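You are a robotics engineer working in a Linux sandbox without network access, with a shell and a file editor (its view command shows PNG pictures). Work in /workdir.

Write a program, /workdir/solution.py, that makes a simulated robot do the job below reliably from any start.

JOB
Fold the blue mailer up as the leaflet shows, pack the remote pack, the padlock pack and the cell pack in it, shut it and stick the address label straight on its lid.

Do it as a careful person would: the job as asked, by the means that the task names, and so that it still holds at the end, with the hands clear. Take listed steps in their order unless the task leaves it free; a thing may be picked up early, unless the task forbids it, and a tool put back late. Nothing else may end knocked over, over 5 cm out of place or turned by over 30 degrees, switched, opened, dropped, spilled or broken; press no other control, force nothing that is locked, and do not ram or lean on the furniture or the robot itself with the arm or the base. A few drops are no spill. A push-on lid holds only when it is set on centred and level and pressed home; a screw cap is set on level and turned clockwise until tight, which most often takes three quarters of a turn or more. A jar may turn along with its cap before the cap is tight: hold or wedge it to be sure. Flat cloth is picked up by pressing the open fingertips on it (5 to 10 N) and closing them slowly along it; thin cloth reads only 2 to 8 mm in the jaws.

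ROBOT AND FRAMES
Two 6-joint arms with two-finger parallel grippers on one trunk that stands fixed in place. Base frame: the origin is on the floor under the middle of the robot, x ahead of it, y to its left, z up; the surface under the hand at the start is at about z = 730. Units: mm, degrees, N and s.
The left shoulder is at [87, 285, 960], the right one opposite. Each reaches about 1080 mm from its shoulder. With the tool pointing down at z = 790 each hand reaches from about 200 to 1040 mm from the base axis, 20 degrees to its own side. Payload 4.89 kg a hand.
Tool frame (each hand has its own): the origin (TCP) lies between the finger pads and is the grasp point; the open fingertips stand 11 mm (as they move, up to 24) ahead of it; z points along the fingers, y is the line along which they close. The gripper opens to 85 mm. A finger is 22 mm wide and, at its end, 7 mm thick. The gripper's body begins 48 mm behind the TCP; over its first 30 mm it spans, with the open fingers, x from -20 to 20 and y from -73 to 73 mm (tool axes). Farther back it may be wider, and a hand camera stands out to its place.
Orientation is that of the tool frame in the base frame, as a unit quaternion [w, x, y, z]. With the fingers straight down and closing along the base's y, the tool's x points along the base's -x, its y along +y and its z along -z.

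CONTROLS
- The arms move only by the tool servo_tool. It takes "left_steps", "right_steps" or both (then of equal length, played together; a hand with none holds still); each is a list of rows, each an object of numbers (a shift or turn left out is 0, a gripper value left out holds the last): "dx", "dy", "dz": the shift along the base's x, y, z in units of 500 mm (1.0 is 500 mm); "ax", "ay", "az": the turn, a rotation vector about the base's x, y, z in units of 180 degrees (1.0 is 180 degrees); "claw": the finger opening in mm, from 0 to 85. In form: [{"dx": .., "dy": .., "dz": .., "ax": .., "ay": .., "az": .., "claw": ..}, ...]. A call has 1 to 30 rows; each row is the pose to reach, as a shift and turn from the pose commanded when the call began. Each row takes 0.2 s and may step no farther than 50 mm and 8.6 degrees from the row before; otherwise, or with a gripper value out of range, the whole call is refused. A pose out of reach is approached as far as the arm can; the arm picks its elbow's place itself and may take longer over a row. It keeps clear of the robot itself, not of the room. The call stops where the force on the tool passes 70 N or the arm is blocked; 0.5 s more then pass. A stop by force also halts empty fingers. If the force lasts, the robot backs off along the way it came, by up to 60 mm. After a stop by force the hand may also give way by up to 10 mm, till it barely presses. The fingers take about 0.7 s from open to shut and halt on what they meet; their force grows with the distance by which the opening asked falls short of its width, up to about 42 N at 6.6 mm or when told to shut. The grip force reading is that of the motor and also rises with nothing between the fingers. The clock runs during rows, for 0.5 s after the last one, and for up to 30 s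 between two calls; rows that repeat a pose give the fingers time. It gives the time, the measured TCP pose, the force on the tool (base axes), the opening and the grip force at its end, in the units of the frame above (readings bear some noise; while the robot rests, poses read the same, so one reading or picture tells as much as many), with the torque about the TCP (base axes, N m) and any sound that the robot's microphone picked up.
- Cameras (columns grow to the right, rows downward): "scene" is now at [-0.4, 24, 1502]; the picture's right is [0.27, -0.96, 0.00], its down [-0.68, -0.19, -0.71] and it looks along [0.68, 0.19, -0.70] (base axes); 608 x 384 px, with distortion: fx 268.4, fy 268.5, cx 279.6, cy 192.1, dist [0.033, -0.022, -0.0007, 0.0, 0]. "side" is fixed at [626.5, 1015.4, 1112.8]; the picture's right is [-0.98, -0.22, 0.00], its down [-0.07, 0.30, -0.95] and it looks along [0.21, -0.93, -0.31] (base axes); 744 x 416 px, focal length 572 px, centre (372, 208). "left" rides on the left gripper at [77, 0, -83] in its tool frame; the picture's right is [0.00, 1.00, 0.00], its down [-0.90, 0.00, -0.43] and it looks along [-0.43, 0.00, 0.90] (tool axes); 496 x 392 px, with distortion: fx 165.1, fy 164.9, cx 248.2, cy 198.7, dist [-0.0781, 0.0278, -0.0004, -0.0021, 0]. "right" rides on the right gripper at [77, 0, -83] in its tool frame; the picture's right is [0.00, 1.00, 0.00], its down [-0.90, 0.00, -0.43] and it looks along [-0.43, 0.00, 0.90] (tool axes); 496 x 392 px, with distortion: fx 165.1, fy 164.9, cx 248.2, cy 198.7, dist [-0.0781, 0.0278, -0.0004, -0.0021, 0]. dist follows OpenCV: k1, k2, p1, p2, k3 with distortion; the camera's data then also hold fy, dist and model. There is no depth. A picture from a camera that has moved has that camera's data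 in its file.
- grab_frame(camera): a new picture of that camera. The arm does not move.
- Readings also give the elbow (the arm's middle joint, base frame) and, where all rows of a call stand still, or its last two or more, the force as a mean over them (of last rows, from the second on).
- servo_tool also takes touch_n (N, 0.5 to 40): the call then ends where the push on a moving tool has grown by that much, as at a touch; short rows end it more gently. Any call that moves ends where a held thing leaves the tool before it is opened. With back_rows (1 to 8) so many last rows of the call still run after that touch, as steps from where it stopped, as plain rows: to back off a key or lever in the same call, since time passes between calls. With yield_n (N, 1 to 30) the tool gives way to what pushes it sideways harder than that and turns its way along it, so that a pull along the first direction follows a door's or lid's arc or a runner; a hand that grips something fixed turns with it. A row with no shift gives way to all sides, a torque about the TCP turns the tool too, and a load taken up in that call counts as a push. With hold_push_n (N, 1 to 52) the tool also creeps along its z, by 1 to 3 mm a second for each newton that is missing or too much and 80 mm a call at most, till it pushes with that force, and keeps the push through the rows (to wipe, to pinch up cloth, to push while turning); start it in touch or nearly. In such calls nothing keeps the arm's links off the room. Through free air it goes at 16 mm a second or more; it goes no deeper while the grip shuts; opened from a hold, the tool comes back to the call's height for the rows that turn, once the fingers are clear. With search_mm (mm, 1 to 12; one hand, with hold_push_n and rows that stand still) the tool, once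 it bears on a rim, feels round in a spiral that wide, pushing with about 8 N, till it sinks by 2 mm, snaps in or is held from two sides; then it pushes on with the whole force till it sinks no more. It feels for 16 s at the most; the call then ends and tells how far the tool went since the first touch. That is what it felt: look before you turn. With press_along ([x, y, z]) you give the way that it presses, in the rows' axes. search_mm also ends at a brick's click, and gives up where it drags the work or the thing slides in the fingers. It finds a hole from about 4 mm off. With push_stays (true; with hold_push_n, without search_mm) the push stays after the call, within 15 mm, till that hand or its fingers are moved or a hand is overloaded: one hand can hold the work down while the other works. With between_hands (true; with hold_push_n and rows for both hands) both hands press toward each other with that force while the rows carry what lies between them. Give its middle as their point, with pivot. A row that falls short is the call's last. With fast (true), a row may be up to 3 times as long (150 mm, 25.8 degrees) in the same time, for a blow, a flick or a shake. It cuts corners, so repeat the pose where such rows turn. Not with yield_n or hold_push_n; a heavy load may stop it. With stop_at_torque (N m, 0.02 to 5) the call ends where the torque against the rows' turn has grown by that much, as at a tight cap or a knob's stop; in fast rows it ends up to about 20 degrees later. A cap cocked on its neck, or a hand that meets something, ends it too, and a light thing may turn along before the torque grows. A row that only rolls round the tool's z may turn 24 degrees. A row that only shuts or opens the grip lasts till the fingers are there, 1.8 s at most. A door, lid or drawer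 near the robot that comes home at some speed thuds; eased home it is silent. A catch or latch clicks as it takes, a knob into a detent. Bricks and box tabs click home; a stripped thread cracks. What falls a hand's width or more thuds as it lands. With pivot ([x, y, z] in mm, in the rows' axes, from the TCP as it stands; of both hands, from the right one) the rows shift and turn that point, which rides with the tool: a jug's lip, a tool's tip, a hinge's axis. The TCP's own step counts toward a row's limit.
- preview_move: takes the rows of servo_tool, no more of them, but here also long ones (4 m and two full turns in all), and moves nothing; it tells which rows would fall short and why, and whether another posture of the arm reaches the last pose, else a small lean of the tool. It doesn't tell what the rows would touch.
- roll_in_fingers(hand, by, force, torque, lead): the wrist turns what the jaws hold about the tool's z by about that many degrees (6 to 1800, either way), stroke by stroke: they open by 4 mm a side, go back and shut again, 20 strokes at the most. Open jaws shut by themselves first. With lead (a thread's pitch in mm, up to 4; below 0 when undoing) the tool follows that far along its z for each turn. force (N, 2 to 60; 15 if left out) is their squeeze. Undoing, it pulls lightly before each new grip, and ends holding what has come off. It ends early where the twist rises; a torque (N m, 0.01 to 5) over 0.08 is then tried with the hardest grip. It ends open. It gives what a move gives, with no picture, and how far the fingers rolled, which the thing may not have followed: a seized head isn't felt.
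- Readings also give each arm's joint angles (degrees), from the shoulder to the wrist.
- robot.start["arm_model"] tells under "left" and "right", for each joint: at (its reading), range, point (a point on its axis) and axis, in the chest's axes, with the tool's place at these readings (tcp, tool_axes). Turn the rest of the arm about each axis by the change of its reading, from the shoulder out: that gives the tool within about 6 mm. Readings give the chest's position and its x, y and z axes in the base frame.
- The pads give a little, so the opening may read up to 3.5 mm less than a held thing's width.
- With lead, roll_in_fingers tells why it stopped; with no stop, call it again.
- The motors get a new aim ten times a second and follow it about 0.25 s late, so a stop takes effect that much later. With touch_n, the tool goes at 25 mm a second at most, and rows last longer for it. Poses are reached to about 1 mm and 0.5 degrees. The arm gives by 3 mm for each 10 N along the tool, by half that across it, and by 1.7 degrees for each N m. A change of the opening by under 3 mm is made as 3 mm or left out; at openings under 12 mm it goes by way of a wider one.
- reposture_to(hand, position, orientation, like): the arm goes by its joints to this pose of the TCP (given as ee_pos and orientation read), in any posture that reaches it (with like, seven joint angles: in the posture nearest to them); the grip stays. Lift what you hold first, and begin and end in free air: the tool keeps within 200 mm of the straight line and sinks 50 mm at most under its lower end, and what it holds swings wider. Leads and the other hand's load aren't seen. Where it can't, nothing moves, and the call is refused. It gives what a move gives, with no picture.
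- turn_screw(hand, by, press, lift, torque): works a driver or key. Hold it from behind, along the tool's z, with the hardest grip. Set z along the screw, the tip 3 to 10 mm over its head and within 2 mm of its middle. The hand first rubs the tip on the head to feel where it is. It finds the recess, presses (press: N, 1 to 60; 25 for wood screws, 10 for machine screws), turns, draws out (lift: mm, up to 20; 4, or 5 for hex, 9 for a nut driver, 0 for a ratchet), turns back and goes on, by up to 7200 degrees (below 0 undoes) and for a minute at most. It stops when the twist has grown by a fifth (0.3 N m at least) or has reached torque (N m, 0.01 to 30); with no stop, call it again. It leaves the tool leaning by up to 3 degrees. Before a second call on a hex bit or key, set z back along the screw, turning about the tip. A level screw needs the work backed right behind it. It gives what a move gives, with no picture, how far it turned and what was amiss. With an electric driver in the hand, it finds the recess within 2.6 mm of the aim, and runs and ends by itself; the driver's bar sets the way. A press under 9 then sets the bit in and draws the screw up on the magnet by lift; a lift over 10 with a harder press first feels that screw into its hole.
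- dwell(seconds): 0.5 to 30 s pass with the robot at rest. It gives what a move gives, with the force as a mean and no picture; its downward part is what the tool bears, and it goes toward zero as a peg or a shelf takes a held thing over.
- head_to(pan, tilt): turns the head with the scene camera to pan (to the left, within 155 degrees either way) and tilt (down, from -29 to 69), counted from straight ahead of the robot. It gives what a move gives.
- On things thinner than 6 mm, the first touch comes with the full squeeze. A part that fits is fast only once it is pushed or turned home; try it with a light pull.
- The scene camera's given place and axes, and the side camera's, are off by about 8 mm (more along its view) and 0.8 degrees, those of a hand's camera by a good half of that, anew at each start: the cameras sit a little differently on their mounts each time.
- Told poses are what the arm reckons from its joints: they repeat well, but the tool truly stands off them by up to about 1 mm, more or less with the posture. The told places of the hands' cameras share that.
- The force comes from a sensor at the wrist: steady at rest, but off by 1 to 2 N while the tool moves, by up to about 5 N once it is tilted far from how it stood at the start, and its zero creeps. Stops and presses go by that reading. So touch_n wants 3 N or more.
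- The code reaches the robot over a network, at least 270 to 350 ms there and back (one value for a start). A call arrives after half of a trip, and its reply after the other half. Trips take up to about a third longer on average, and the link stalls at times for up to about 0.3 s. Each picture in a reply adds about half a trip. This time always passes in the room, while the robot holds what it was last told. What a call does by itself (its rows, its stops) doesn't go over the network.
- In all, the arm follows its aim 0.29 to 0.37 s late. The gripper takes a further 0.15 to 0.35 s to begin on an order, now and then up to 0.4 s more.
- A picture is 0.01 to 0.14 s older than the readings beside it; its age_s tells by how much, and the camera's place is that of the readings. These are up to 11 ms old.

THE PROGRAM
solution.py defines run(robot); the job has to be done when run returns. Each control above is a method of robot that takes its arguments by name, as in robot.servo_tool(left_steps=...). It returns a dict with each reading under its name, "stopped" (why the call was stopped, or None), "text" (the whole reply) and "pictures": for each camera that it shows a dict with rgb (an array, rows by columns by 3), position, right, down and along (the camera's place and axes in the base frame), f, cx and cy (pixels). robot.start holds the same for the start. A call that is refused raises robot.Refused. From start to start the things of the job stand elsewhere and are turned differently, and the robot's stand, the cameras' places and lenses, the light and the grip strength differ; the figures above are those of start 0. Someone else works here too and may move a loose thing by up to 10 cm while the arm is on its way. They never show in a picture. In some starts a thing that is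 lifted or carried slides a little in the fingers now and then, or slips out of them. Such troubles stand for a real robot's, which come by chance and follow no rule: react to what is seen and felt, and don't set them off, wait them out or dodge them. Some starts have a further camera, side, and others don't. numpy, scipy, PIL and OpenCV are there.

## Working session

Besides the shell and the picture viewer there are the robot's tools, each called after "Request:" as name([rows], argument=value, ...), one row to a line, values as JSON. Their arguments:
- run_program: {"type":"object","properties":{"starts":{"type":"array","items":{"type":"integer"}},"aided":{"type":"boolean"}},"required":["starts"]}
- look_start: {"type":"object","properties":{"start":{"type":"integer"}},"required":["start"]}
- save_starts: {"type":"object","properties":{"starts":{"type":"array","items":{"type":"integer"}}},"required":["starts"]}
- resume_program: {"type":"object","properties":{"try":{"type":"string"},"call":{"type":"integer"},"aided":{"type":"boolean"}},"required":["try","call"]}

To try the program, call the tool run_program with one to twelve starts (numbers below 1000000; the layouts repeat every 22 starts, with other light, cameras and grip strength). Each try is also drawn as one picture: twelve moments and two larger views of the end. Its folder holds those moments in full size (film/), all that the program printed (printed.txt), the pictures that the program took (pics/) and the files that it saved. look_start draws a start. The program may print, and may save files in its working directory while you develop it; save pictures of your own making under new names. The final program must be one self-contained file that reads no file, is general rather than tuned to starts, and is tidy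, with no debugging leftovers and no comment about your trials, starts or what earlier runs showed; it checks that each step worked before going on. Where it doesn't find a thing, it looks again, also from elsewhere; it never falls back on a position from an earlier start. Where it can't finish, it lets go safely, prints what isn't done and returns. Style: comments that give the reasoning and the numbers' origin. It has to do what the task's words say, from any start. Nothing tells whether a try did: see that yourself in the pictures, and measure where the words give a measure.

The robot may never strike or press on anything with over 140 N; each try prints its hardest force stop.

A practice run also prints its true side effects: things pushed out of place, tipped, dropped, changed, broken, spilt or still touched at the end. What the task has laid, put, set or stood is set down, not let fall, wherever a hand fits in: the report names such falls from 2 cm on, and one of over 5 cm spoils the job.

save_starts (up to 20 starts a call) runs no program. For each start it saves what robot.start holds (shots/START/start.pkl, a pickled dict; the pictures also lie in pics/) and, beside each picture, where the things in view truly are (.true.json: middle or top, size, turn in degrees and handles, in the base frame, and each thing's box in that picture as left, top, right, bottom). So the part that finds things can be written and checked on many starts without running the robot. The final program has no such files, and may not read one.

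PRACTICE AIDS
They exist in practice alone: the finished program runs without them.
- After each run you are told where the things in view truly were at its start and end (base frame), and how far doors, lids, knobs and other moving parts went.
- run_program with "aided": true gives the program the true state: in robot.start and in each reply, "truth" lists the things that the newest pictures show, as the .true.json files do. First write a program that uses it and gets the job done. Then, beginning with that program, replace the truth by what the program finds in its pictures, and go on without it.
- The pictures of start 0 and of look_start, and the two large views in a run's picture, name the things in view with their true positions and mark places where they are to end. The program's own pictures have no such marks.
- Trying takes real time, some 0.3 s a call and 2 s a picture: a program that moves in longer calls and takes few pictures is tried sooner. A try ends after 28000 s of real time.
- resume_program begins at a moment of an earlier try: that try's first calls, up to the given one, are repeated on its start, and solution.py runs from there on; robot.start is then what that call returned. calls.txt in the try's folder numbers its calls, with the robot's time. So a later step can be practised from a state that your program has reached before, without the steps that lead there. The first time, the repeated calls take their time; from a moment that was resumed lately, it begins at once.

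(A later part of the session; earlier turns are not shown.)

Request:
run_program(starts=[3,8,13,148], aided=true)

```text
start 3: the program ran to its end; ended at 513 s after 278 calls; force stops 0; side effects: none; picture: runs/069_start3/film.png
truly, at the start (base frame, mm): blue mailer middle [752.0, 160.0, 731.0], turned -103.0 degrees; remote pack middle [691.0, -87.0, 739.0], turned -99.0 degrees; blue mailer inside top [756.0, 160.0, 733.0], turned -103.0 degrees; padlock pack middle [924.0, -86.0, 738.0], turned 93.0 degrees; cell pack middle [839.0, -70.0, 738.0], turned 85.0 degrees; address label middle [914.0, 462.0, 806.0], turned -98.0 degrees; blue mailer left front ear middle [698.0, 288.0, 731.0], turned to -0.0 degrees (shut 90.0, open 0.0); green lead middle [727.0, -170.0, 734.0]; black lead middle [726.0, -275.0, 734.0]; blue mailer left inner wall middle [796.0, 349.0, 731.0], turned to -0.0 degrees (shut 90.0, open 0.0); blue mailer left wall top middle [788.0, 316.0, 731.0], turned to -0.0 degrees (shut 90.0, open 0.0); blue mailer left outer wall middle [780.0, 282.0, 731.0], turned to -0.0 degrees (shut 90.0, open 0.0); blue mailer front wall middle [672.0, 179.0, 731.0], turned to 0.0 degrees (shut 90.0, open 0.0); white lead middle [726.0, -380.0, 734.0]; blue mailer right inner wall middle [709.0, -28.0, 731.0], turned to -0.0 degrees (shut 90.0, open 0.0); green plug middle [828.0, -196.0, 737.0], turned -90.0 degrees
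truly, at the end (base frame, mm): blue mailer middle [692.0, 218.0, 731.0], turned -89.0 degrees; remote pack middle [629.0, -142.0, 739.0], turned -90.0 degrees; blue mailer inside top [696.0, 218.0, 733.0], turned -89.0 degrees; padlock pack middle [620.0, -208.0, 738.0], turned 90.0 degrees; cell pack middle [618.0, -72.0, 738.0], turned 90.0 degrees; address label middle [914.0, 462.0, 806.0], turned -98.0 degrees; blue mailer left lid wing middle [742.0, 324.0, 844.0], turned to -1.5 degrees (shut 90.0, open 0.0); blue mailer left wall top middle [690.0, 309.0, 794.0], turned to 92.9 degrees (shut 90.0, open 0.0); blue mailer left front ear middle [661.0, 308.0, 762.0], turned to 89.4 degrees (shut 90.0, open 0.0); blue mailer tuck flap middle [743.0, 219.0, 922.0], turned to 0.2 degrees (shut 90.0, open 0.0); blue mailer left outer wall middle [690.0, 312.0, 763.0], turned to 89.6 degrees (shut 90.0, open 0.0); blue mailer left inner wall middle [690.0, 305.0, 764.0], turned to 86.4 degrees (shut 90.0, open 0.0); blue mailer left back ear middle [719.0, 309.0, 762.0], turned to 89.4 degrees (shut 90.0, open 0.0); white lead middle [726.0, -380.0, 734.0]; blue mailer lid middle [743.0, 219.0, 844.0], turned to 0.6 degrees (shut 90.0, open 0.0); black lead middle [726.0, -275.0, 734.0]
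truly, parts that move: blue mailer left front ear turns from 90 (shut) to 0 (open) degrees: -0 at the start, -0 to 170.1 on the way, 89.4 at the end; blue mailer left inner wall turns from 90 (shut) to 0 (open) degrees: -0 at the start, -0 to 108.4 on the way, 86.4 at the end; blue mailer left wall top turns from 90 (shut) to 0 (open) degrees: -0 at the start, -0 to 99.2 on the way, 92.9 at the end; blue mailer left outer wall turns from 90 (shut) to 0 (open) degrees: -0 at the start, -0 to 90.4 on the way, 89.6 at the end; blue mailer front wall turns from 90 (shut) to 0 (open) degrees: 0 at the start, 0 to 95.9 on the way, 89.2 at the end; blue mailer right inner wall turns from 90 (shut) to 0 (open) degrees: -0 at the start, -0 to 109.5 on the way, 87.4 at the end; blue mailer left back ear turns from 90 (shut) to 0 (open) degrees: 0 at the start, -12.3 to 172 on the way, 89.4 at the end; blue mailer back wall turns from 90 (shut) to 0 (open) degrees: -0 at the start, -0 to 148.6 on the way, 89.5 at the end
The mailer is folded, packed, shut and labelled.

start 8: the program ran to its end; ended at 439 s after 213 calls; force stops 0; side effects: none; picture: runs/069_start8/film.png
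truly, at the start (base frame, mm): blue mailer middle [745.0, 193.0, 731.0], turned -78.0 degrees; remote pack middle [668.0, -13.0, 739.0], turned -169.0 degrees; blue mailer inside top [749.0, 193.0, 733.0], turned -78.0 degrees; padlock pack middle [923.0, -51.0, 738.0], turned -127.0 degrees; cell pack middle [787.0, -80.0, 738.0], turned 26.0 degrees; address label middle [851.0, 433.0, 806.0], turned -94.0 degrees; blue mailer left front ear middle [643.0, 286.0, 731.0], turned to -0.0 degrees (shut 90.0, open 0.0); blue mailer left wall top middle [713.0, 349.0, 731.0], turned to -0.0 degrees (shut 90.0, open 0.0); blue mailer left outer wall middle [720.0, 315.0, 731.0], turned to -0.0 degrees (shut 90.0, open 0.0); blue mailer left inner wall middle [706.0, 382.0, 731.0], turned to -0.0 degrees (shut 90.0, open 0.0); blue mailer front wall middle [664.0, 176.0, 731.0], turned to 0.0 degrees (shut 90.0, open 0.0); blue mailer left back ear middle [802.0, 319.0, 731.0], turned to 0.0 degrees (shut 90.0, open 0.0); green lead middle [727.0, -170.0, 734.0]; black lead middle [726.0, -275.0, 734.0]; blue mailer back wall middle [827.0, 209.0, 731.0], turned to -0.0 degrees (shut 90.0, open 0.0); blue mailer right front ear middle [688.0, 66.0, 731.0], turned to -0.0 degrees (shut 90.0, open 0.0)
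truly, at the end (base frame, mm): blue mailer middle [692.0, 217.0, 731.0], turned -90.0 degrees; remote pack middle [628.0, -141.0, 739.0], turned -90.0 degrees; blue mailer inside top [696.0, 217.0, 733.0], turned -90.0 degrees; padlock pack middle [923.0, -51.0, 738.0], turned -127.0 degrees; cell pack middle [615.0, -78.0, 738.0], turned 90.0 degrees; address label middle [851.0, 433.0, 806.0], turned -94.0 degrees; blue mailer left lid wing middle [744.0, 323.0, 844.0], turned to -1.5 degrees (shut 90.0, open 0.0); blue mailer left wall top middle [692.0, 308.0, 794.0], turned to 94.6 degrees (shut 90.0, open 0.0); blue mailer left front ear middle [662.0, 307.0, 762.0], turned to 89.4 degrees (shut 90.0, open 0.0); blue mailer left outer wall middle [691.0, 311.0, 763.0], turned to 89.6 degrees (shut 90.0, open 0.0); blue mailer tuck flap middle [744.0, 218.0, 922.0], turned to 0.1 degrees (shut 90.0, open 0.0); blue mailer left inner wall middle [692.0, 304.0, 763.0], turned to 84.7 degrees (shut 90.0, open 0.0); blue mailer left back ear middle [721.0, 308.0, 762.0], turned to 89.4 degrees (shut 90.0, open 0.0); white lead middle [726.0, -380.0, 734.0]; blue mailer lid middle [744.0, 218.0, 844.0], turned to 0.6 degrees (shut 90.0, open 0.0); black lead middle [726.0, -275.0, 734.0]
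truly, parts that move: blue mailer left front ear turns from 90 (shut) to 0 (open) degrees: -0 at the start, -0 to 170.5 on the way, 89.4 at the end; blue mailer left wall top turns from 90 (shut) to 0 (open) degrees: -0 at the start, -0 to 99.3 on the way, 94.6 at the end; blue mailer left outer wall turns from 90 (shut) to 0 (open) degrees: -0 at the start, -0 to 90.4 on the way, 89.6 at the end; blue mailer left inner wall turns from 90 (shut) to 0 (open) degrees: -0 at the start, -0 to 98.9 on the way, 84.7 at the end; blue mailer front wall turns from 90 (shut) to 0 (open) degrees: 0 at the start, 0 to 96.3 on the way, 89.3 at the end; blue mailer left back ear turns from 90 (shut) to 0 (open) degrees: 0 at the start, -12.4 to 172 on the way, 89.4 at the end; blue mailer back wall turns from 90 (shut) to 0 (open) degrees: -0 at the start, -0 to 148.6 on the way, 89.5 at the end; blue mailer right front ear turns from 90 (shut) to 0 (open) degrees: -0 at the start, -0 to 172 on the way, 89.4 at the end
The mailer is folded, packed, shut and labelled.

start 13: the program ran to its end; ended at 487 s after 264 calls; force stops 0; side effects: none; picture: runs/069_start13/film.png
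truly, at the start (base frame, mm): blue mailer middle [765.0, 232.0, 731.0], turned -81.0 degrees; remote pack middle [977.0, -37.0, 739.0], turned 136.0 degrees; blue mailer inside top [769.0, 232.0, 733.0], turned -81.0 degrees; padlock pack middle [867.0, -7.0, 738.0], turned -96.0 degrees; cell pack middle [695.0, -70.0, 738.0], turned 22.0 degrees; address label middle [854.0, 461.0, 806.0], turned -84.0 degrees; blue mailer left front ear middle [666.0, 329.0, 731.0], turned to -0.0 degrees (shut 90.0, open 0.0); blue mailer front wall middle [684.0, 218.0, 731.0], turned to 0.0 degrees (shut 90.0, open 0.0); blue mailer left outer wall middle [745.0, 355.0, 731.0], turned to -0.0 degrees (shut 90.0, open 0.0); blue mailer left wall top middle [739.0, 389.0, 731.0], turned to -0.0 degrees (shut 90.0, open 0.0); blue mailer left inner wall middle [734.0, 423.0, 731.0], turned to -0.0 degrees (shut 90.0, open 0.0); green lead middle [727.0, -170.0, 734.0]; blue mailer right front ear middle [704.0, 107.0, 731.0], turned to -0.0 degrees (shut 90.0, open 0.0); blue mailer left back ear middle [827.0, 356.0, 731.0], turned to 0.0 degrees (shut 90.0, open 0.0); black lead middle [726.0, -275.0, 734.0]; green plug middle [828.0, -144.0, 737.0], turned -90.0 degrees
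truly, at the end (base frame, mm): blue mailer middle [687.0, 215.0, 731.0], turned -90.0 degrees; remote pack middle [627.0, -206.0, 739.0], turned 90.0 degrees; blue mailer inside top [691.0, 215.0, 733.0], turned -90.0 degrees; padlock pack middle [619.0, -141.0, 738.0], turned -90.0 degrees; cell pack middle [618.0, -68.0, 738.0], turned 90.0 degrees; address label middle [854.0, 461.0, 806.0], turned -84.0 degrees; blue mailer left lid wing middle [740.0, 320.0, 844.0], turned to -1.4 degrees (shut 90.0, open 0.0); blue mailer left wall top middle [687.0, 306.0, 794.0], turned to 94.3 degrees (shut 90.0, open 0.0); blue mailer left front ear middle [658.0, 305.0, 762.0], turned to 89.4 degrees (shut 90.0, open 0.0); blue mailer tuck flap middle [739.0, 215.0, 922.0], turned to 0.1 degrees (shut 90.0, open 0.0); blue mailer left outer wall middle [687.0, 309.0, 763.0], turned to 89.6 degrees (shut 90.0, open 0.0); blue mailer left inner wall middle [687.0, 302.0, 763.0], turned to 85.0 degrees (shut 90.0, open 0.0); white lead middle [726.0, -380.0, 734.0]; blue mailer left back ear middle [717.0, 305.0, 762.0], turned to 89.4 degrees (shut 90.0, open 0.0); blue mailer lid middle [739.0, 215.0, 844.0], turned to 0.5 degrees (shut 90.0, open 0.0); black lead middle [726.0, -275.0, 734.0]
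truly, parts that move: blue mailer left front ear turns from 90 (shut) to 0 (open) degrees: -0 at the start, -0 to 172 on the way, 89.4 at the end; blue mailer front wall turns from 90 (shut) to 0 (open) degrees: 0 at the start, 0 to 95.8 on the way, 89.2 at the end; blue mailer left outer wall turns from 90 (shut) to 0 (open) degrees: -0 at the start, -0 to 90.4 on the way, 89.6 at the end; blue mailer left wall top turns from 90 (shut) to 0 (open) degrees: -0 at the start, -0 to 99.3 on the way, 94.3 at the end; blue mailer left inner wall turns from 90 (shut) to 0 (open) degrees: -0 at the start, -0 to 107.9 on the way, 85 at the end; blue mailer right front ear turns from 90 (shut) to 0 (open) degrees: -0 at the start, -0 to 172 on the way, 89.4 at the end; blue mailer left back ear turns from 90 (shut) to 0 (open) degrees: 0 at the start, -11.9 to 172 on the way, 89.4 at the end; blue mailer back wall turns from 90 (shut) to 0 (open) degrees: -0 at the start, -0 to 148.4 on the way, 89.6 at the end
The mailer is folded, packed, shut and labelled.

start 148: the program ran to its end; ended at 514 s after 281 calls; force stops 0; side effects: none; picture: runs/069_start148/film.png
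truly, at the start (base frame, mm): blue mailer middle [787.0, 301.0, 731.0], turned -68.0 degrees; remote pack middle [729.0, 35.0, 739.0], turned -31.0 degrees; blue mailer inside top [790.0, 302.0, 733.0], turned -68.0 degrees; padlock pack middle [820.0, 8.0, 738.0], turned -107.0 degrees; cell pack middle [986.0, 86.0, 738.0], turned 153.0 degrees; address label middle [938.0, 551.0, 806.0], turned -79.0 degrees; blue mailer left front ear middle [669.0, 375.0, 731.0], turned to -0.0 degrees (shut 90.0, open 0.0); blue mailer left inner wall middle [714.0, 481.0, 731.0], turned to -0.0 degrees (shut 90.0, open 0.0); blue mailer left wall top middle [727.0, 449.0, 731.0], turned to -0.0 degrees (shut 90.0, open 0.0); blue mailer left outer wall middle [740.0, 417.0, 731.0], turned to -0.0 degrees (shut 90.0, open 0.0); blue mailer front wall middle [710.0, 270.0, 731.0], turned to 0.0 degrees (shut 90.0, open 0.0); green lead middle [777.0, -70.0, 734.0]; black lead middle [777.0, -175.0, 734.0]; blue mailer left back ear middle [820.0, 436.0, 731.0], turned to 0.0 degrees (shut 90.0, open 0.0)
truly, at the end (base frame, mm): blue mailer middle [720.0, 214.0, 731.0], turned -90.0 degrees; remote pack middle [678.0, -143.0, 739.0], turned -90.0 degrees; blue mailer inside top [724.0, 214.0, 733.0], turned -90.0 degrees; padlock pack middle [669.0, -211.0, 738.0], turned -90.0 degrees; cell pack middle [666.0, -273.0, 738.0], turned 90.0 degrees; address label middle [938.0, 551.0, 806.0], turned -79.0 degrees; blue mailer left lid wing middle [772.0, 319.0, 844.0], turned to -1.3 degrees (shut 90.0, open 0.0); blue mailer left wall top middle [720.0, 304.0, 794.0], turned to 93.3 degrees (shut 90.0, open 0.0); blue mailer left front ear middle [691.0, 304.0, 762.0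], turned to 89.4 degrees (shut 90.0, open 0.0); blue mailer left outer wall middle [720.0, 308.0, 763.0], turned to 89.6 degrees (shut 90.0, open 0.0); blue mailer left inner wall middle [720.0, 301.0, 763.0], turned to 86.1 degrees (shut 90.0, open 0.0); blue mailer tuck flap middle [771.0, 214.0, 922.0], turned to 0.2 degrees (shut 90.0, open 0.0); blue mailer left back ear middle [749.0, 304.0, 762.0], turned to 89.4 degrees (shut 90.0, open 0.0); blue mailer lid middle [771.0, 214.0, 844.0], turned to 0.9 degrees (shut 90.0, open 0.0); blue mailer front wall middle [668.0, 214.0, 763.0], turned to 89.3 degrees (shut 90.0, open 0.0); white lead middle [776.0, -280.0, 734.0]
truly, parts that move: blue mailer left front ear turns from 90 (shut) to 0 (open) degrees: -0 at the start, -0 to 169.8 on the way, 89.4 at the end; blue mailer left inner wall turns from 90 (shut) to 0 (open) degrees: -0 at the start, -0 to 109.8 on the way, 86.1 at the end; blue mailer left wall top turns from 90 (shut) to 0 (open) degrees: -0 at the start, -0 to 99.3 on the way, 93.3 at the end; blue mailer left outer wall turns from 90 (shut) to 0 (open) degrees: -0 at the start, -0 to 90.4 on the way, 89.6 at the end; blue mailer front wall turns from 90 (shut) to 0 (open) degrees: 0 at the start, 0 to 96.8 on the way, 89.3 at the end; blue mailer left back ear turns from 90 (shut) to 0 (open) degrees: 0 at the start, -13.3 to 172 on the way, 89.4 at the end; blue mailer back wall turns from 90 (shut) to 0 (open) degrees: -0 at the start, -0 to 149 on the way, 89.6 at the end; blue mailer right back ear turns from 90 (shut) to 0 (open) degrees: 0 at the start, -30 to 172 on the way, 89.4 at the end
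The mailer is folded, packed, shut and labelled.
```

```bash
cd /workdir && for s in 3 8 13 148; do echo "== $s"; grep -E "EXC|STOP|click" runs/069_start$s/log.txt | cut -c1-170; cat runs/069_start$s/printed.txt; done; grep -E "finish_roll|press_side|raise_and" runs/069_start8/log.txt | cut -c1-150; w/build; cp solution.py w/final_v5.py; awk 'length>120' solution.py | wc -l; python -m pyflakes solution.py; tail -25 solution.py | head -3
```

```text
== 3
#41 set_down8 R(-52,-322,6)w46 STOP:in row 4 : the force on the tool changed by as much as was asked rem(-52,-322,9,13,0)
#63 set_down8 R(-78,-256,7)w36 STOP:in row 4 : the force on the tool changed by as much as was asked cell(-78,-256,8,13,0)
#94 set_down8 L(88,-216,15)w60 STOP:in row 4 : the force on the tool changed by as much as was asked pad(87,-219,10,5,1)
#129 set_down8 R(-45,-388,6)w40 STOP:in row 4 : the force on the tool changed by as much as was asked pad(-46,-388,9,13,0)
#207 finish_roll5 R(-19,-74,35)w42 STOP:in row 14 : the held thing left the tool Ri=33 Rs=98
#211 finish_roll8 R(-18,-86,9)w16 STOP:in row 3 : the held thing left the tool Ri=101 Rs=72
#219 press_side6 R(-19,-87,66)w0 FR(-2,0,11) |heard: click Ri=92 Rs=88
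#255 finish_roll5 L(-18,75,35)w42 STOP:in row 14 : the held thing left the tool Li=32 Ls=99
#266 press_side6 L(-17,88,65)w0 FL(-3,0,11) |heard: click Li=89 Ls=90
The mailer is folded, packed, shut and labelled.
== 8
#42 set_down8 R(-181,-304,7)w46 STOP:in row 4 : the force on the tool changed by as much as was asked rem(-181,-303,9,-11,0)
#65 set_down8 R(-179,-239,6)w36 STOP:in row 4 : the force on the tool changed by as much as was asked cell(-182,-239,8,-11,0)
#80 drag_to_edge19 L(-57,147,66)w40 R(-116,-73,66)w39 STOP:in row 2 : the held thing left the tool
#145 finish_roll5 R(-18,-74,34)w41 STOP:in row 14 : the held thing left the tool Rs=99 Ri=33
#156 press_side6 R(-18,-87,65)w0 FR(-3,1,12) |heard: click Rs=89 Ri=90
#192 finish_roll5 L(-17,75,34)w41 STOP:in row 14 : the held thing left the tool Ls=99 Li=33
#196 finish_roll8 L(-18,86,9)w18 STOP:in row 3 : the held thing left the tool |heard: click Ls=80 Li=99
The mailer is folded, packed, shut and labelled.
== 13
#41 set_down8 R(-194,-271,6)w36 STOP:in row 4 : the force on the tool changed by as much as was asked cell(-196,-271,8,-10,0)
#63 set_down8 R(-205,-343,6)w40 STOP:in row 4 : the force on the tool changed by as much as was asked pad(-207,-343,9,-10,0)
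#114 set_down8 R(-208,-408,6)w46 STOP:in row 4 : the force on the tool changed by as much as was asked rem(-210,-408,9,-10,0)
#128 drag_to_edge19 L(-96,97,67)w40 R(-143,-127,66)w40 STOP:in row 2 : the held thing left the tool
#193 finish_roll5 R(-18,-74,35)w42 STOP:in row 14 : the held thing left the tool Rs=94 Ri=38
#198 finish_roll8 FL(-1,-4,-1) R(-18,-90,9)w9 STOP:in row 3 : the held thing left the tool Ri=102
#205 press_side6 R(-18,-87,66)w0 FR(-2,1,12) |heard: click Rs=88 Ri=91
#252 press_side6 L(-17,87,65)w0 FL(-2,-1,13) |heard: click Ls=92 Li=88
The mailer is folded, packed, shut and labelled.
== 148
#41 set_down8 R(-266,-371,7)w45 STOP:in row 4 : the force on the tool changed by as much as was asked rem(-267,-372,9,-22,0)
#63 set_down8 R(-300,-431,6)w40 STOP:in row 4 : the force on the tool changed by as much as was asked pad(-301,-431,9,-22,0)
#100 set_down8 L(-100,-285,9)w54 STOP:in row 4 : the force on the tool changed by as much as was asked cell(-100,-284,8,-22,0)
#136 drag_to_edge19 L(-65,18,65)w40 R(-164,-187,66)w40 STOP:in row 2 : the held thing left the tool
#210 finish_roll5 R(-18,-74,34)w40 STOP:in row 14 : the held thing left the tool Rs=99 Ri=34
#221 press_side6 R(-17,-87,66)w0 FR(-3,0,10) |heard: click Rs=86 Ri=94
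#258 finish_roll5 L(-17,75,34)w42 STOP:in row 14 : the held thing left the tool Li=33 Ls=99
#269 press_side6 L(-18,88,65)w0 FL(-3,-1,14) |heard: click Li=88 Ls=92
The mailer is folded, packed, shut and labelled.
#140 raise_and_roll5 FL(-1,-3,6) R(-18,-202,37)w0
#141 raise_and_roll6 FL(-1,-1,6) R(-18,-99,107)w0 Ro=86 Rs=4
#145 finish_roll5 R(-18,-74,34)w41 STOP:in row 14 : the held thing left the tool Rs=99 Ri=33
#146 finish_roll5 R(-18,-74,34)w41
#147 finish_roll6 R(-18,-77,9)w35 Ri=56
#148 finish_roll8 R(-18,-81,9)w28 Rs=95 Ri=67
#149 finish_roll8 R(-18,-85,9)w20 Rfe=89 Rs=78 Ri=91
#150 finish_roll8 R(-18,-90,10)w11 Rs=69 Ri=109
#151 finish_roll8 R(-18,-90,9)w9
#152 finish_roll9
#153 finish_roll10 R(-18,-90,9)w30 Rs=78 Ri=102
#154 finish_roll11 R(-18,-90,84)w30 back=85
#155 press_side4 R(-18,-88,71)w0
#156 press_side6 R(-18,-87,65)w0 FR(-3,1,12) |heard: click Rs=89 Ri=90
#157 press_side9 R(-18,-88,89)w0
#164 press_side4 FL(-1,-2,5) R(-18,-88,72)w0
#165 press_side6 R(-18,-87,65)w0 FR(-5,0,16) Rs=94 Ri=85
#166 press_side9 R(-18,-88,89)w0
#192 finish_roll5 L(-17,75,34)w41 STOP:in row 14 : the held thing left the tool Ls=99 Li=33
#193 finish_roll5 L(-18,75,34)w41
#194 finish_roll6 L(-19,78,10)w35 Li=55
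#195 finish_roll8 L(-18,82,10)w36 Ls=86 Li=71 Lbe=89
#196 finish_roll8 L(-18,86,9)w18 STOP:in row 3 : the held thing left the tool |heard: click Ls=80 Li=99
#197 finish_roll8 L(-18,86,9)w18
#198 finish_roll8 L(-18,90,8)w11
#199 finish_roll8 L(-18,91,9)w10
#200 finish_roll9
#201 finish_roll10 L(-18,91,9)w30
#202 finish_roll11 L(-18,91,85)w30
#203 press_side4 L(-18,88,72)w0
#204 press_side6 L(-17,88,65)w0 FL(-4,-1,14) Ls=94 Li=85
#205 press_side9 L(-19,89,90)w0
0
            ('fold the tuck and the wings', folding.fold_flaps),
            ('shut the lid', folding.shut_lid),
            ('lay the label on the lid', labelling.lay),
python3.13: No module named pyflakes
```

Request:
run_program(starts=[144,145,146,147,149,153,154,155,156,157,170,172], aided=false)

```text
start 144: the program ran to its end; ended at 905 s after 479 calls; force stops 0; side effects: none; picture: runs/070_start144/film.png
truly, at the start (base frame, mm): blue mailer middle [761.0, 234.0, 731.0], turned -74.0 degrees; remote pack middle [730.0, -49.0, 739.0], turned -88.0 degrees; blue mailer inside top [764.0, 235.0, 733.0], turned -74.0 degrees; padlock pack middle [848.0, -30.0, 738.0], turned 26.0 degrees; cell pack middle [994.0, 86.0, 738.0], turned 52.0 degrees; address label middle [922.0, 485.0, 806.0], turned -66.0 degrees; blue mailer left front ear middle [652.0, 321.0, 731.0], turned to -0.0 degrees (shut 90.0, open 0.0); blue mailer left inner wall middle [709.0, 421.0, 731.0], turned to -0.0 degrees (shut 90.0, open 0.0); blue mailer left wall top middle [718.0, 388.0, 731.0], turned to -0.0 degrees (shut 90.0, open 0.0); blue mailer left outer wall middle [727.0, 355.0, 731.0], turned to -0.0 degrees (shut 90.0, open 0.0); blue mailer front wall middle [681.0, 212.0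, 731.0], turned to 0.0 degrees (shut 90.0, open 0.0); green lead middle [777.0, -120.0, 734.0]; blue mailer right front ear middle [712.0, 104.0, 731.0], turned to -0.0 degrees (shut 90.0, open 0.0); black lead middle [777.0, -225.0, 734.0]; blue mailer left back ear middle [809.0, 365.0, 731.0], turned to 0.0 degrees (shut 90.0, open 0.0); blue mailer right inner wall middle [812.0, 48.0, 731.0], turned to -0.0 degrees (shut 90.0, open 0.0)
truly, at the end (base frame, mm): blue mailer middle [718.0, 217.0, 731.0], turned -90.0 degrees; remote pack middle [725.0, 268.0, 742.0], turned -91.0 degrees; blue mailer inside top [722.0, 217.0, 733.0], turned -90.0 degrees; padlock pack middle [723.0, 163.0, 741.0], turned 90.0 degrees; cell pack middle [724.0, 214.0, 741.0], turned 90.0 degrees; address label middle [720.0, 219.0, 794.0], turned -91.0 degrees; blue mailer left wall top middle [719.0, 307.0, 794.0], turned to 91.0 degrees (shut 90.0, open 0.0); blue mailer left front ear middle [689.0, 307.0, 762.0], turned to 89.4 degrees (shut 90.0, open 0.0); blue mailer left outer wall middle [719.0, 310.0, 763.0], turned to 89.6 degrees (shut 90.0, open 0.0); blue mailer left lid wing middle [720.0, 297.0, 769.0], turned to 93.8 degrees (shut 90.0, open 0.0); blue mailer left inner wall middle [719.0, 303.0, 764.0], turned to 88.4 degrees (shut 90.0, open 0.0); blue mailer left back ear middle [747.0, 307.0, 761.0], turned to 89.5 degrees (shut 90.0, open 0.0); blue mailer lid middle [719.0, 217.0, 792.0], turned to 91.5 degrees (shut 90.0, open 0.0); white lead middle [776.0, -330.0, 734.0]; blue mailer front wall middle [667.0, 217.0, 763.0], turned to 89.3 degrees (shut 90.0, open 0.0); blue mailer tuck flap middle [670.0, 217.0, 762.0], turned to 88.1 degrees (shut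 90.0, open 0.0)
truly, parts that move: blue mailer left front ear turns from 90 (shut) to 0 (open) degrees: -0 at the start, -0 to 172 on the way, 89.4 at the end; blue mailer left inner wall turns from 90 (shut) to 0 (open) degrees: -0 at the start, -0 to 109.7 on the way, 88.4 at the end; blue mailer left wall top turns from 90 (shut) to 0 (open) degrees: -0 at the start, -0 to 99.3 on the way, 91 at the end; blue mailer left outer wall turns from 90 (shut) to 0 (open) degrees: -0 at the start, -0 to 90.4 on the way, 89.6 at the end; blue mailer front wall turns from 90 (shut) to 0 (open) degrees: 0 at the start, 0 to 95.7 on the way, 89.3 at the end; blue mailer right front ear turns from 90 (shut) to 0 (open) degrees: -0 at the start, -0 to 172 on the way, 89.4 at the end; blue mailer left back ear turns from 90 (shut) to 0 (open) degrees: 0 at the start, -11.6 to 172 on the way, 89.5 at the end; blue mailer right inner wall turns from 90 (shut) to 0 (open) degrees: -0 at the start, -0 to 105.7 on the way, 89.1 at the end
The label lies 3 mm from the middle of the lid, turned by -1 degrees.
The mailer is folded, packed, shut and labelled.

start 145: the program ran to its end; ended at 893 s after 462 calls; force stops 0; side effects: none; picture: runs/070_start145/film.png
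truly, at the start (base frame, mm): blue mailer middle [765.0, 232.0, 731.0], turned -81.0 degrees; remote pack middle [977.0, -37.0, 739.0], turned 136.0 degrees; blue mailer inside top [769.0, 232.0, 733.0], turned -81.0 degrees; padlock pack middle [867.0, -7.0, 738.0], turned -96.0 degrees; cell pack middle [695.0, -70.0, 738.0], turned 22.0 degrees; address label middle [854.0, 461.0, 806.0], turned -84.0 degrees; green lead middle [727.0, -170.0, 734.0]; black lead middle [726.0, -275.0, 734.0]; blue mailer left front ear middle [666.0, 329.0, 731.0], turned to -0.0 degrees (shut 90.0, open 0.0); green plug middle [828.0, -196.0, 737.0], turned -90.0 degrees; green plug middle [828.0, -144.0, 737.0], turned -90.0 degrees; black plug middle [818.0, -249.0, 737.0], turned -90.0 degrees; white lead middle [726.0, -380.0, 734.0]; black plug middle [818.0, -301.0, 737.0], turned -90.0 degrees; blue mailer left inner wall middle [734.0, 423.0, 731.0], turned to -0.0 degrees (shut 90.0, open 0.0); blue mailer left wall top middle [739.0, 389.0, 731.0], turned to -0.0 degrees (shut 90.0, open 0.0)
truly, at the end (base frame, mm): blue mailer middle [684.0, 217.0, 731.0], turned -90.0 degrees; remote pack middle [691.0, 270.0, 742.0], turned 89.0 degrees; blue mailer inside top [688.0, 217.0, 733.0], turned -90.0 degrees; padlock pack middle [690.0, 163.0, 741.0], turned -89.0 degrees; cell pack middle [688.0, 215.0, 741.0], turned 90.0 degrees; address label middle [687.0, 220.0, 794.0], turned -89.0 degrees; blue mailer left wall top middle [684.0, 307.0, 794.0], turned to 93.5 degrees (shut 90.0, open 0.0); blue mailer left front ear middle [655.0, 307.0, 762.0], turned to 89.4 degrees (shut 90.0, open 0.0); blue mailer left outer wall middle [684.0, 310.0, 763.0],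 turned to 89.6 degrees (shut 90.0, open 0.0); blue mailer left lid wing middle [685.0, 298.0, 769.0], turned to 93.1 degrees (shut 90.0, open 0.0); blue mailer left inner wall middle [684.0, 303.0, 763.0], turned to 85.8 degrees (shut 90.0, open 0.0); blue mailer left back ear middle [712.0, 307.0, 761.0], turned to 89.5 degrees (shut 90.0, open 0.0); white lead middle [726.0, -380.0, 734.0]; blue mailer lid middle [684.0, 217.0, 792.0], turned to 91.5 degrees (shut 90.0, open 0.0); black lead middle [726.0, -275.0, 734.0]; blue mailer front wall middle [632.0, 217.0, 763.0], turned to 89.2 degrees (shut 90.0, open 0.0)
truly, parts that move: blue mailer left front ear turns from 90 (shut) to 0 (open) degrees: -0 at the start, -0 to 172 on the way, 89.4 at the end; blue mailer left inner wall turns from 90 (shut) to 0 (open) degrees: -0 at the start, -0 to 106 on the way, 85.8 at the end; blue mailer left wall top turns from 90 (shut) to 0 (open) degrees: -0 at the start, -0 to 99.5 on the way, 93.5 at the end; blue mailer front wall turns from 90 (shut) to 0 (open) degrees: 0 at the start, 0 to 96.1 on the way, 89.2 at the end; blue mailer left outer wall turns from 90 (shut) to 0 (open) degrees: -0 at the start, -0 to 90.4 on the way, 89.6 at the end; blue mailer back wall turns from 90 (shut) to 0 (open) degrees: -0 at the start, -0 to 148.4 on the way, 91.2 at the end; blue mailer right back ear turns from 90 (shut) to 0 (open) degrees: 0 at the start, -27.9 to 172 on the way, 89.5 at the end; blue mailer right outer wall turns from 90 (shut) to 0 (open) degrees: -0 at the start, -0 to 90.4 on the way, 89.6 at the end
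The label lies 3 mm from the middle of the lid, turned by 1 degrees.
The mailer is folded, packed, shut and labelled.

start 146: the program ran to its end; ended at 937 s after 465 calls; force stops 0; side effects: none; picture: runs/070_start146/film.png
truly, at the start (base frame, mm): blue mailer middle [731.0, 232.0, 731.0], turned -80.0 degrees; remote pack middle [713.0, -38.0, 739.0], turned -44.0 degrees; blue mailer inside top [735.0, 233.0, 733.0], turned -80.0 degrees; padlock pack middle [932.0, -4.0, 738.0], turned 21.0 degrees; cell pack middle [912.0, 75.0, 738.0], turned -178.0 degrees; address label middle [846.0, 529.0, 806.0], turned -96.0 degrees; green lead middle [727.0, -120.0, 734.0]; blue mailer left inner wall middle [697.0, 423.0, 732.0], turned to -0.0 degrees (shut 90.0, open 0.0); blue mailer left front ear middle [631.0, 329.0, 732.0], turned to -0.0 degrees (shut 90.0, open 0.0); blue mailer left wall top middle [703.0, 390.0, 732.0], turned to -0.0 degrees (shut 90.0, open 0.0); black lead middle [727.0, -225.0, 734.0]; blue mailer left outer wall middle [709.0, 355.0, 731.0], turned to -0.0 degrees (shut 90.0, open 0.0); white lead middle [726.0, -330.0, 734.0]; green plug middle [828.0, -146.0, 737.0], turned -90.0 degrees; green plug middle [828.0, -94.0, 737.0], turned -90.0 degrees; blue mailer right front ear middle [670.0, 107.0, 732.0], turned to 0.0 degrees (shut 90.0, open 0.0)
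truly, at the end (base frame, mm): blue mailer middle [684.0, 219.0, 731.0], turned -89.0 degrees; remote pack middle [688.0, 271.0, 742.0], turned -88.0 degrees; blue mailer inside top [688.0, 219.0, 733.0], turned -89.0 degrees; padlock pack middle [690.0, 167.0, 741.0], turned 92.0 degrees; cell pack middle [688.0, 217.0, 741.0], turned 92.0 degrees; address label middle [688.0, 221.0, 794.0], turned -89.0 degrees; blue mailer left wall top middle [682.0, 310.0, 794.0], turned to 93.9 degrees (shut 90.0, open 0.0); blue mailer left front ear middle [653.0, 309.0, 762.0], turned to 89.4 degrees (shut 90.0, open 0.0); blue mailer left outer wall middle [682.0, 313.0, 763.0], turned to 89.6 degrees (shut 90.0, open 0.0); blue mailer left lid wing middle [684.0, 301.0, 769.0], turned to 91.1 degrees (shut 90.0, open 0.0); blue mailer left inner wall middle [682.0, 306.0, 763.0], turned to 85.4 degrees (shut 90.0, open 0.0); blue mailer left back ear middle [711.0, 310.0, 761.0], turned to 89.5 degrees (shut 90.0, open 0.0); white lead middle [726.0, -330.0, 734.0]; blue mailer lid middle [685.0, 219.0, 792.0], turned to 91.5 degrees (shut 90.0, open 0.0); blue mailer front wall middle [632.0, 218.0, 763.0], turned to 89.3 degrees (shut 90.0, open 0.0); blue mailer tuck flap middle [635.0, 218.0, 762.0], turned to 88.1 degrees (shut 90.0, open 0.0)
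truly, parts that move: blue mailer left inner wall turns from 90 (shut) to 0 (open) degrees: -0 at the start, -0 to 105.6 on the way, 85.4 at the end; blue mailer left front ear turns from 90 (shut) to 0 (open) degrees: -0 at the start, -0 to 172 on the way, 89.4 at the end; blue mailer left wall top turns from 90 (shut) to 0 (open) degrees: -0 at the start, -0 to 99.3 on the way, 93.9 at the end; blue mailer left outer wall turns from 90 (shut) to 0 (open) degrees: -0 at the start, -0 to 90.4 on the way, 89.6 at the end; blue mailer right front ear turns from 90 (shut) to 0 (open) degrees: 0 at the start, 0 to 172 on the way, 89.4 at the end; blue mailer left back ear turns from 90 (shut) to 0 (open) degrees: 0 at the start, -13 to 172 on the way, 89.5 at the end; blue mailer front wall turns from 90 (shut) to 0 (open) degrees: -0 at the start, -0 to 95.6 on the way, 89.3 at the end; blue mailer back wall turns from 90 (shut) to 0 (open) degrees: -0 at the start, -0 to 148.8 on the way, 91.2 at the end
The label lies 2 mm from the middle of the lid, turned by -0 degrees.
The mailer is folded, packed, shut and labelled.

start 147: the program ran to its end; ended at 915 s after 475 calls; force stops 0; side effects: none; picture: runs/070_start147/film.png
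truly, at the start (base frame, mm): blue mailer middle [774.0, 244.0, 731.0], turned -84.0 degrees; remote pack middle [752.0, -38.0, 739.0], turned -81.0 degrees; blue mailer inside top [778.0, 245.0, 733.0], turned -84.0 degrees; padlock pack middle [1009.0, 105.0, 738.0], turned -144.0 degrees; cell pack middle [924.0, 28.0, 738.0], turned -158.0 degrees; address label middle [871.0, 520.0, 806.0], turned -85.0 degrees; blue mailer left front ear middle [681.0, 347.0, 731.0], turned to -0.0 degrees (shut 90.0, open 0.0); green lead middle [777.0, -120.0, 734.0]; blue mailer right front ear middle [705.0, 124.0, 731.0], turned to -0.0 degrees (shut 90.0, open 0.0); black lead middle [777.0, -225.0, 734.0]; blue mailer left inner wall middle [753.0, 437.0, 731.0], turned to -0.0 degrees (shut 90.0, open 0.0); blue mailer left wall top middle [757.0, 403.0, 731.0], turned to -0.0 degrees (shut 90.0, open 0.0); blue mailer right inner wall middle [795.0, 52.0, 731.0], turned to -0.0 degrees (shut 90.0, open 0.0); blue mailer left outer wall middle [761.0, 369.0, 731.0], turned to -0.0 degrees (shut 90.0, open 0.0); blue mailer front wall middle [692.0, 235.0, 731.0], turned to 0.0 degrees (shut 90.0, open 0.0); blue mailer right wall top middle [791.0, 85.0, 731.0], turned to -0.0 degrees (shut 90.0, open 0.0)
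truly, at the end (base frame, mm): blue mailer middle [725.0, 218.0, 731.0], turned -89.0 degrees; remote pack middle [732.0, 270.0, 742.0], turned -89.0 degrees; blue mailer inside top [729.0, 218.0, 733.0], turned -89.0 degrees; padlock pack middle [733.0, 163.0, 741.0], turned -88.0 degrees; cell pack middle [731.0, 213.0, 741.0], turned 92.0 degrees; address label middle [727.0, 221.0, 794.0], turned -88.0 degrees; blue mailer left wall top middle [724.0, 308.0, 794.0], turned to 90.9 degrees (shut 90.0, open 0.0); blue mailer left front ear middle [694.0, 308.0, 762.0], turned to 89.4 degrees (shut 90.0, open 0.0); blue mailer left outer wall middle [724.0, 312.0, 763.0], turned to 89.6 degrees (shut 90.0, open 0.0); blue mailer left lid wing middle [725.0, 299.0, 769.0], turned to 92.9 degrees (shut 90.0, open 0.0); blue mailer left inner wall middle [724.0, 304.0, 764.0], turned to 88.4 degrees (shut 90.0, open 0.0); blue mailer left back ear middle [752.0, 309.0, 761.0], turned to 89.5 degrees (shut 90.0, open 0.0); blue mailer lid middle [726.0, 218.0, 792.0], turned to 91.5 degrees (shut 90.0, open 0.0); white lead middle [776.0, -330.0, 734.0]; blue mailer front wall middle [673.0, 217.0, 763.0], turned to 89.3 degrees (shut 90.0, open 0.0); blue mailer tuck flap middle [676.0, 217.0, 762.0], turned to 88.1 degrees (shut 90.0, open 0.0)
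truly, parts that move: blue mailer left front ear turns from 90 (shut) to 0 (open) degrees: -0 at the start, -0 to 172 on the way, 89.4 at the end; blue mailer right front ear turns from 90 (shut) to 0 (open) degrees: -0 at the start, -0 to 172 on the way, 89.4 at the end; blue mailer left inner wall turns from 90 (shut) to 0 (open) degrees: -0 at the start, -0 to 109.4 on the way, 88.4 at the end; blue mailer left wall top turns from 90 (shut) to 0 (open) degrees: -0 at the start, -0 to 99.4 on the way, 90.9 at the end; blue mailer right inner wall turns from 90 (shut) to 0 (open) degrees: -0 at the start, -0 to 99.3 on the way, 88.4 at the end; blue mailer left outer wall turns from 90 (shut) to 0 (open) degrees: -0 at the start, -0 to 90.4 on the way, 89.6 at the end; blue mailer front wall turns from 90 (shut) to 0 (open) degrees: 0 at the start, 0 to 94.7 on the way, 89.3 at the end; blue mailer right wall top turns from 90 (shut) to 0 (open) degrees: -0 at the start, -0 to 99.3 on the way, 91 at the end
The label lies 4 mm from the middle of the lid, turned by 1 degrees.
The mailer is folded, packed, shut and labelled.

start 149: the program ran to its end; ended at 992 s after 541 calls; force stops 0; side effects: none; picture: runs/070_start149/film.png
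truly, at the start (base frame, mm): blue mailer middle [799.0, 290.0, 731.0], turned -102.0 degrees; remote pack middle [695.0, 24.0, 739.0], turned 134.0 degrees; blue mailer inside top [803.0, 289.0, 733.0], turned -102.0 degrees; padlock pack middle [886.0, 45.0, 738.0], turned -35.0 degrees; cell pack middle [1047.0, 106.0, 738.0], turned 151.0 degrees; address label middle [915.0, 544.0, 806.0], turned -92.0 degrees; green lead middle [777.0, -70.0, 734.0]; blue mailer left front ear middle [742.0, 417.0, 731.0], turned to -0.0 degrees (shut 90.0, open 0.0); blue mailer right inner wall middle [758.0, 101.0, 731.0], turned to -0.0 degrees (shut 90.0, open 0.0); blue mailer front wall middle [718.0, 307.0, 731.0], turned to 0.0 degrees (shut 90.0, open 0.0); black lead middle [777.0, -175.0, 734.0]; blue mailer right wall top middle [765.0, 134.0, 731.0], turned to -0.0 degrees (shut 90.0, open 0.0); blue mailer right front ear middle [696.0, 197.0, 731.0], turned to -0.0 degrees (shut 90.0, open 0.0); blue mailer right outer wall middle [773.0, 168.0, 731.0], turned to -0.0 degrees (shut 90.0, open 0.0); blue mailer left outer wall middle [825.0, 412.0, 731.0], turned to -0.0 degrees (shut 90.0, open 0.0); blue mailer left wall top middle [832.0, 446.0, 731.0], turned to -0.0 degrees (shut 90.0, open 0.0)
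truly, at the end (base frame, mm): blue mailer middle [722.0, 226.0, 731.0], turned -89.0 degrees; remote pack middle [725.0, 278.0, 742.0], turned 91.0 degrees; blue mailer inside top [726.0, 226.0, 733.0], turned -89.0 degrees; padlock pack middle [725.0, 173.0, 741.0], turned -91.0 degrees; cell pack middle [727.0, 223.0, 741.0], turned 91.0 degrees; address label middle [726.0, 230.0, 794.0], turned -89.0 degrees; blue mailer left wall top middle [721.0, 316.0, 794.0], turned to 92.8 degrees (shut 90.0, open 0.0); blue mailer left front ear middle [691.0, 316.0, 762.0], turned to 89.4 degrees (shut 90.0, open 0.0); blue mailer left outer wall middle [720.0, 320.0, 763.0], turned to 89.6 degrees (shut 90.0, open 0.0); blue mailer left lid wing middle [722.0, 307.0, 769.0], turned to 93.0 degrees (shut 90.0, open 0.0); blue mailer left inner wall middle [721.0, 313.0, 764.0], turned to 86.6 degrees (shut 90.0, open 0.0); blue mailer left back ear middle [749.0, 317.0, 761.0], turned to 89.5 degrees (shut 90.0, open 0.0); blue mailer lid middle [722.0, 226.0, 792.0], turned to 91.5 degrees (shut 90.0, open 0.0); blue mailer front wall middle [670.0, 225.0, 763.0], turned to 89.2 degrees (shut 90.0, open 0.0); blue mailer tuck flap middle [673.0, 226.0, 762.0], turned to 88.1 degrees (shut 90.0, open 0.0); white lead middle [776.0, -280.0, 734.0]
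truly, parts that move: blue mailer left front ear turns from 90 (shut) to 0 (open) degrees: -0 at the start, -0 to 171.4 on the way, 89.4 at the end; blue mailer right inner wall turns from 90 (shut) to 0 (open) degrees: -0 at the start, -0 to 98.9 on the way, 87.3 at the end; blue mailer front wall turns from 90 (shut) to 0 (open) degrees: 0 at the start, 0 to 95.7 on the way, 89.2 at the end; blue mailer right wall top turns from 90 (shut) to 0 (open) degrees: -0 at the start, -0 to 98.9 on the way, 92.1 at the end; blue mailer right front ear turns from 90 (shut) to 0 (open) degrees: -0 at the start, -0 to 172 on the way, 89.4 at the end; blue mailer right outer wall turns from 90 (shut) to 0 (open) degrees: -0 at the start, -0 to 90.4 on the way, 89.6 at the end; blue mailer left outer wall turns from 90 (shut) to 0 (open) degrees: -0 at the start, -0 to 90.4 on the way, 89.6 at the end; blue mailer left wall top turns from 90 (shut) to 0 (open) degrees: -0 at the start, -0 to 99.4 on the way, 92.8 at the end
Could not clear the work place: the padlock pack is not in the right hand.
The label lies 3 mm from the middle of the lid, turned by 1 degrees.
The mailer is folded, packed, shut and labelled.

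start 153: the program ran to its end; ended at 920 s after 482 calls; force stops 0; side effects: none; picture: runs/070_start153/film.png
truly, at the start (base frame, mm): blue mailer middle [820.0, 279.0, 731.0], turned -94.0 degrees; remote pack middle [927.0, 104.0, 739.0], turned -67.0 degrees; blue mailer inside top [824.0, 278.0, 733.0], turned -94.0 degrees; padlock pack middle [1030.0, 75.0, 738.0], turned -101.0 degrees; cell pack middle [707.0, 92.0, 738.0], turned -47.0 degrees; address label middle [987.0, 522.0, 806.0], turned -101.0 degrees; green lead middle [777.0, -70.0, 734.0]; blue mailer right front ear middle [730.0, 173.0, 731.0], turned to -0.0 degrees (shut 90.0, open 0.0); black lead middle [777.0, -175.0, 734.0]; blue mailer right inner wall middle [805.0, 85.0, 731.0], turned to -0.0 degrees (shut 90.0, open 0.0); blue mailer right wall top middle [808.0, 119.0, 731.0], turned to -0.0 degrees (shut 90.0, open 0.0); green plug middle [878.0, -44.0, 737.0], turned -90.0 degrees; blue mailer right outer wall middle [810.0, 154.0, 731.0], turned to -0.0 degrees (shut 90.0, open 0.0); green plug middle [878.0, -96.0, 737.0], turned -90.0 degrees; blue mailer left front ear middle [747.0, 397.0, 731.0], turned to -0.0 degrees (shut 90.0, open 0.0); black plug middle [868.0, -149.0, 737.0], turned -90.0 degrees
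truly, at the end (base frame, mm): blue mailer middle [723.0, 218.0, 731.0], turned -90.0 degrees; remote pack middle [730.0, 271.0, 742.0], turned -91.0 degrees; blue mailer inside top [727.0, 218.0, 733.0], turned -90.0 degrees; padlock pack middle [730.0, 164.0, 741.0], turned -89.0 degrees; cell pack middle [729.0, 215.0, 741.0], turned -90.0 degrees; address label middle [724.0, 222.0, 794.0], turned -90.0 degrees; blue mailer left wall top middle [723.0, 308.0, 794.0], turned to 93.6 degrees (shut 90.0, open 0.0); blue mailer left front ear middle [694.0, 308.0, 762.0], turned to 89.4 degrees (shut 90.0, open 0.0); blue mailer left outer wall middle [723.0, 311.0, 763.0], turned to 89.6 degrees (shut 90.0, open 0.0); blue mailer left lid wing middle [725.0, 298.0, 769.0], turned to 93.4 degrees (shut 90.0, open 0.0); blue mailer left inner wall middle [723.0, 304.0, 763.0], turned to 85.7 degrees (shut 90.0, open 0.0); blue mailer left back ear middle [752.0, 308.0, 761.0], turned to 89.5 degrees (shut 90.0, open 0.0); blue mailer lid middle [723.0, 218.0, 792.0], turned to 91.5 degrees (shut 90.0, open 0.0); blue mailer front wall middle [671.0, 218.0, 763.0], turned to 89.2 degrees (shut 90.0, open 0.0); blue mailer tuck flap middle [674.0, 218.0, 762.0], turned to 88.1 degrees (shut 90.0, open 0.0); white lead middle [777.0, -280.0, 734.0]
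truly, parts that move: blue mailer right front ear turns from 90 (shut) to 0 (open) degrees: -0 at the start, -0 to 172 on the way, 89.4 at the end; blue mailer right inner wall turns from 90 (shut) to 0 (open) degrees: -0 at the start, -0 to 99.6 on the way, 86.8 at the end; blue mailer right wall top turns from 90 (shut) to 0 (open) degrees: -0 at the start, -0 to 98.8 on the way, 92.5 at the end; blue mailer right outer wall turns from 90 (shut) to 0 (open) degrees: -0 at the start, -0.3 to 90.4 on the way, 89.6 at the end; blue mailer left front ear turns from 90 (shut) to 0 (open) degrees: -0 at the start, -0 to 172 on the way, 89.4 at the end; blue mailer front wall turns from 90 (shut) to 0 (open) degrees: 0 at the start, 0 to 96 on the way, 89.2 at the end; blue mailer back wall turns from 90 (shut) to 0 (open) degrees: -0 at the start, -0 to 148.7 on the way, 91.2 at the end; blue mailer right back ear turns from 90 (shut) to 0 (open) degrees: 0 at the start, -29.1 to 172 on the way, 89.5 at the end
The label lies 5 mm from the middle of the lid, turned by -0 degrees.
The mailer is folded, packed, shut and labelled.

start 154: the program ran to its end; ended at 890 s after 456 calls; force stops 0; side effects: none; picture: runs/070_start154/film.png
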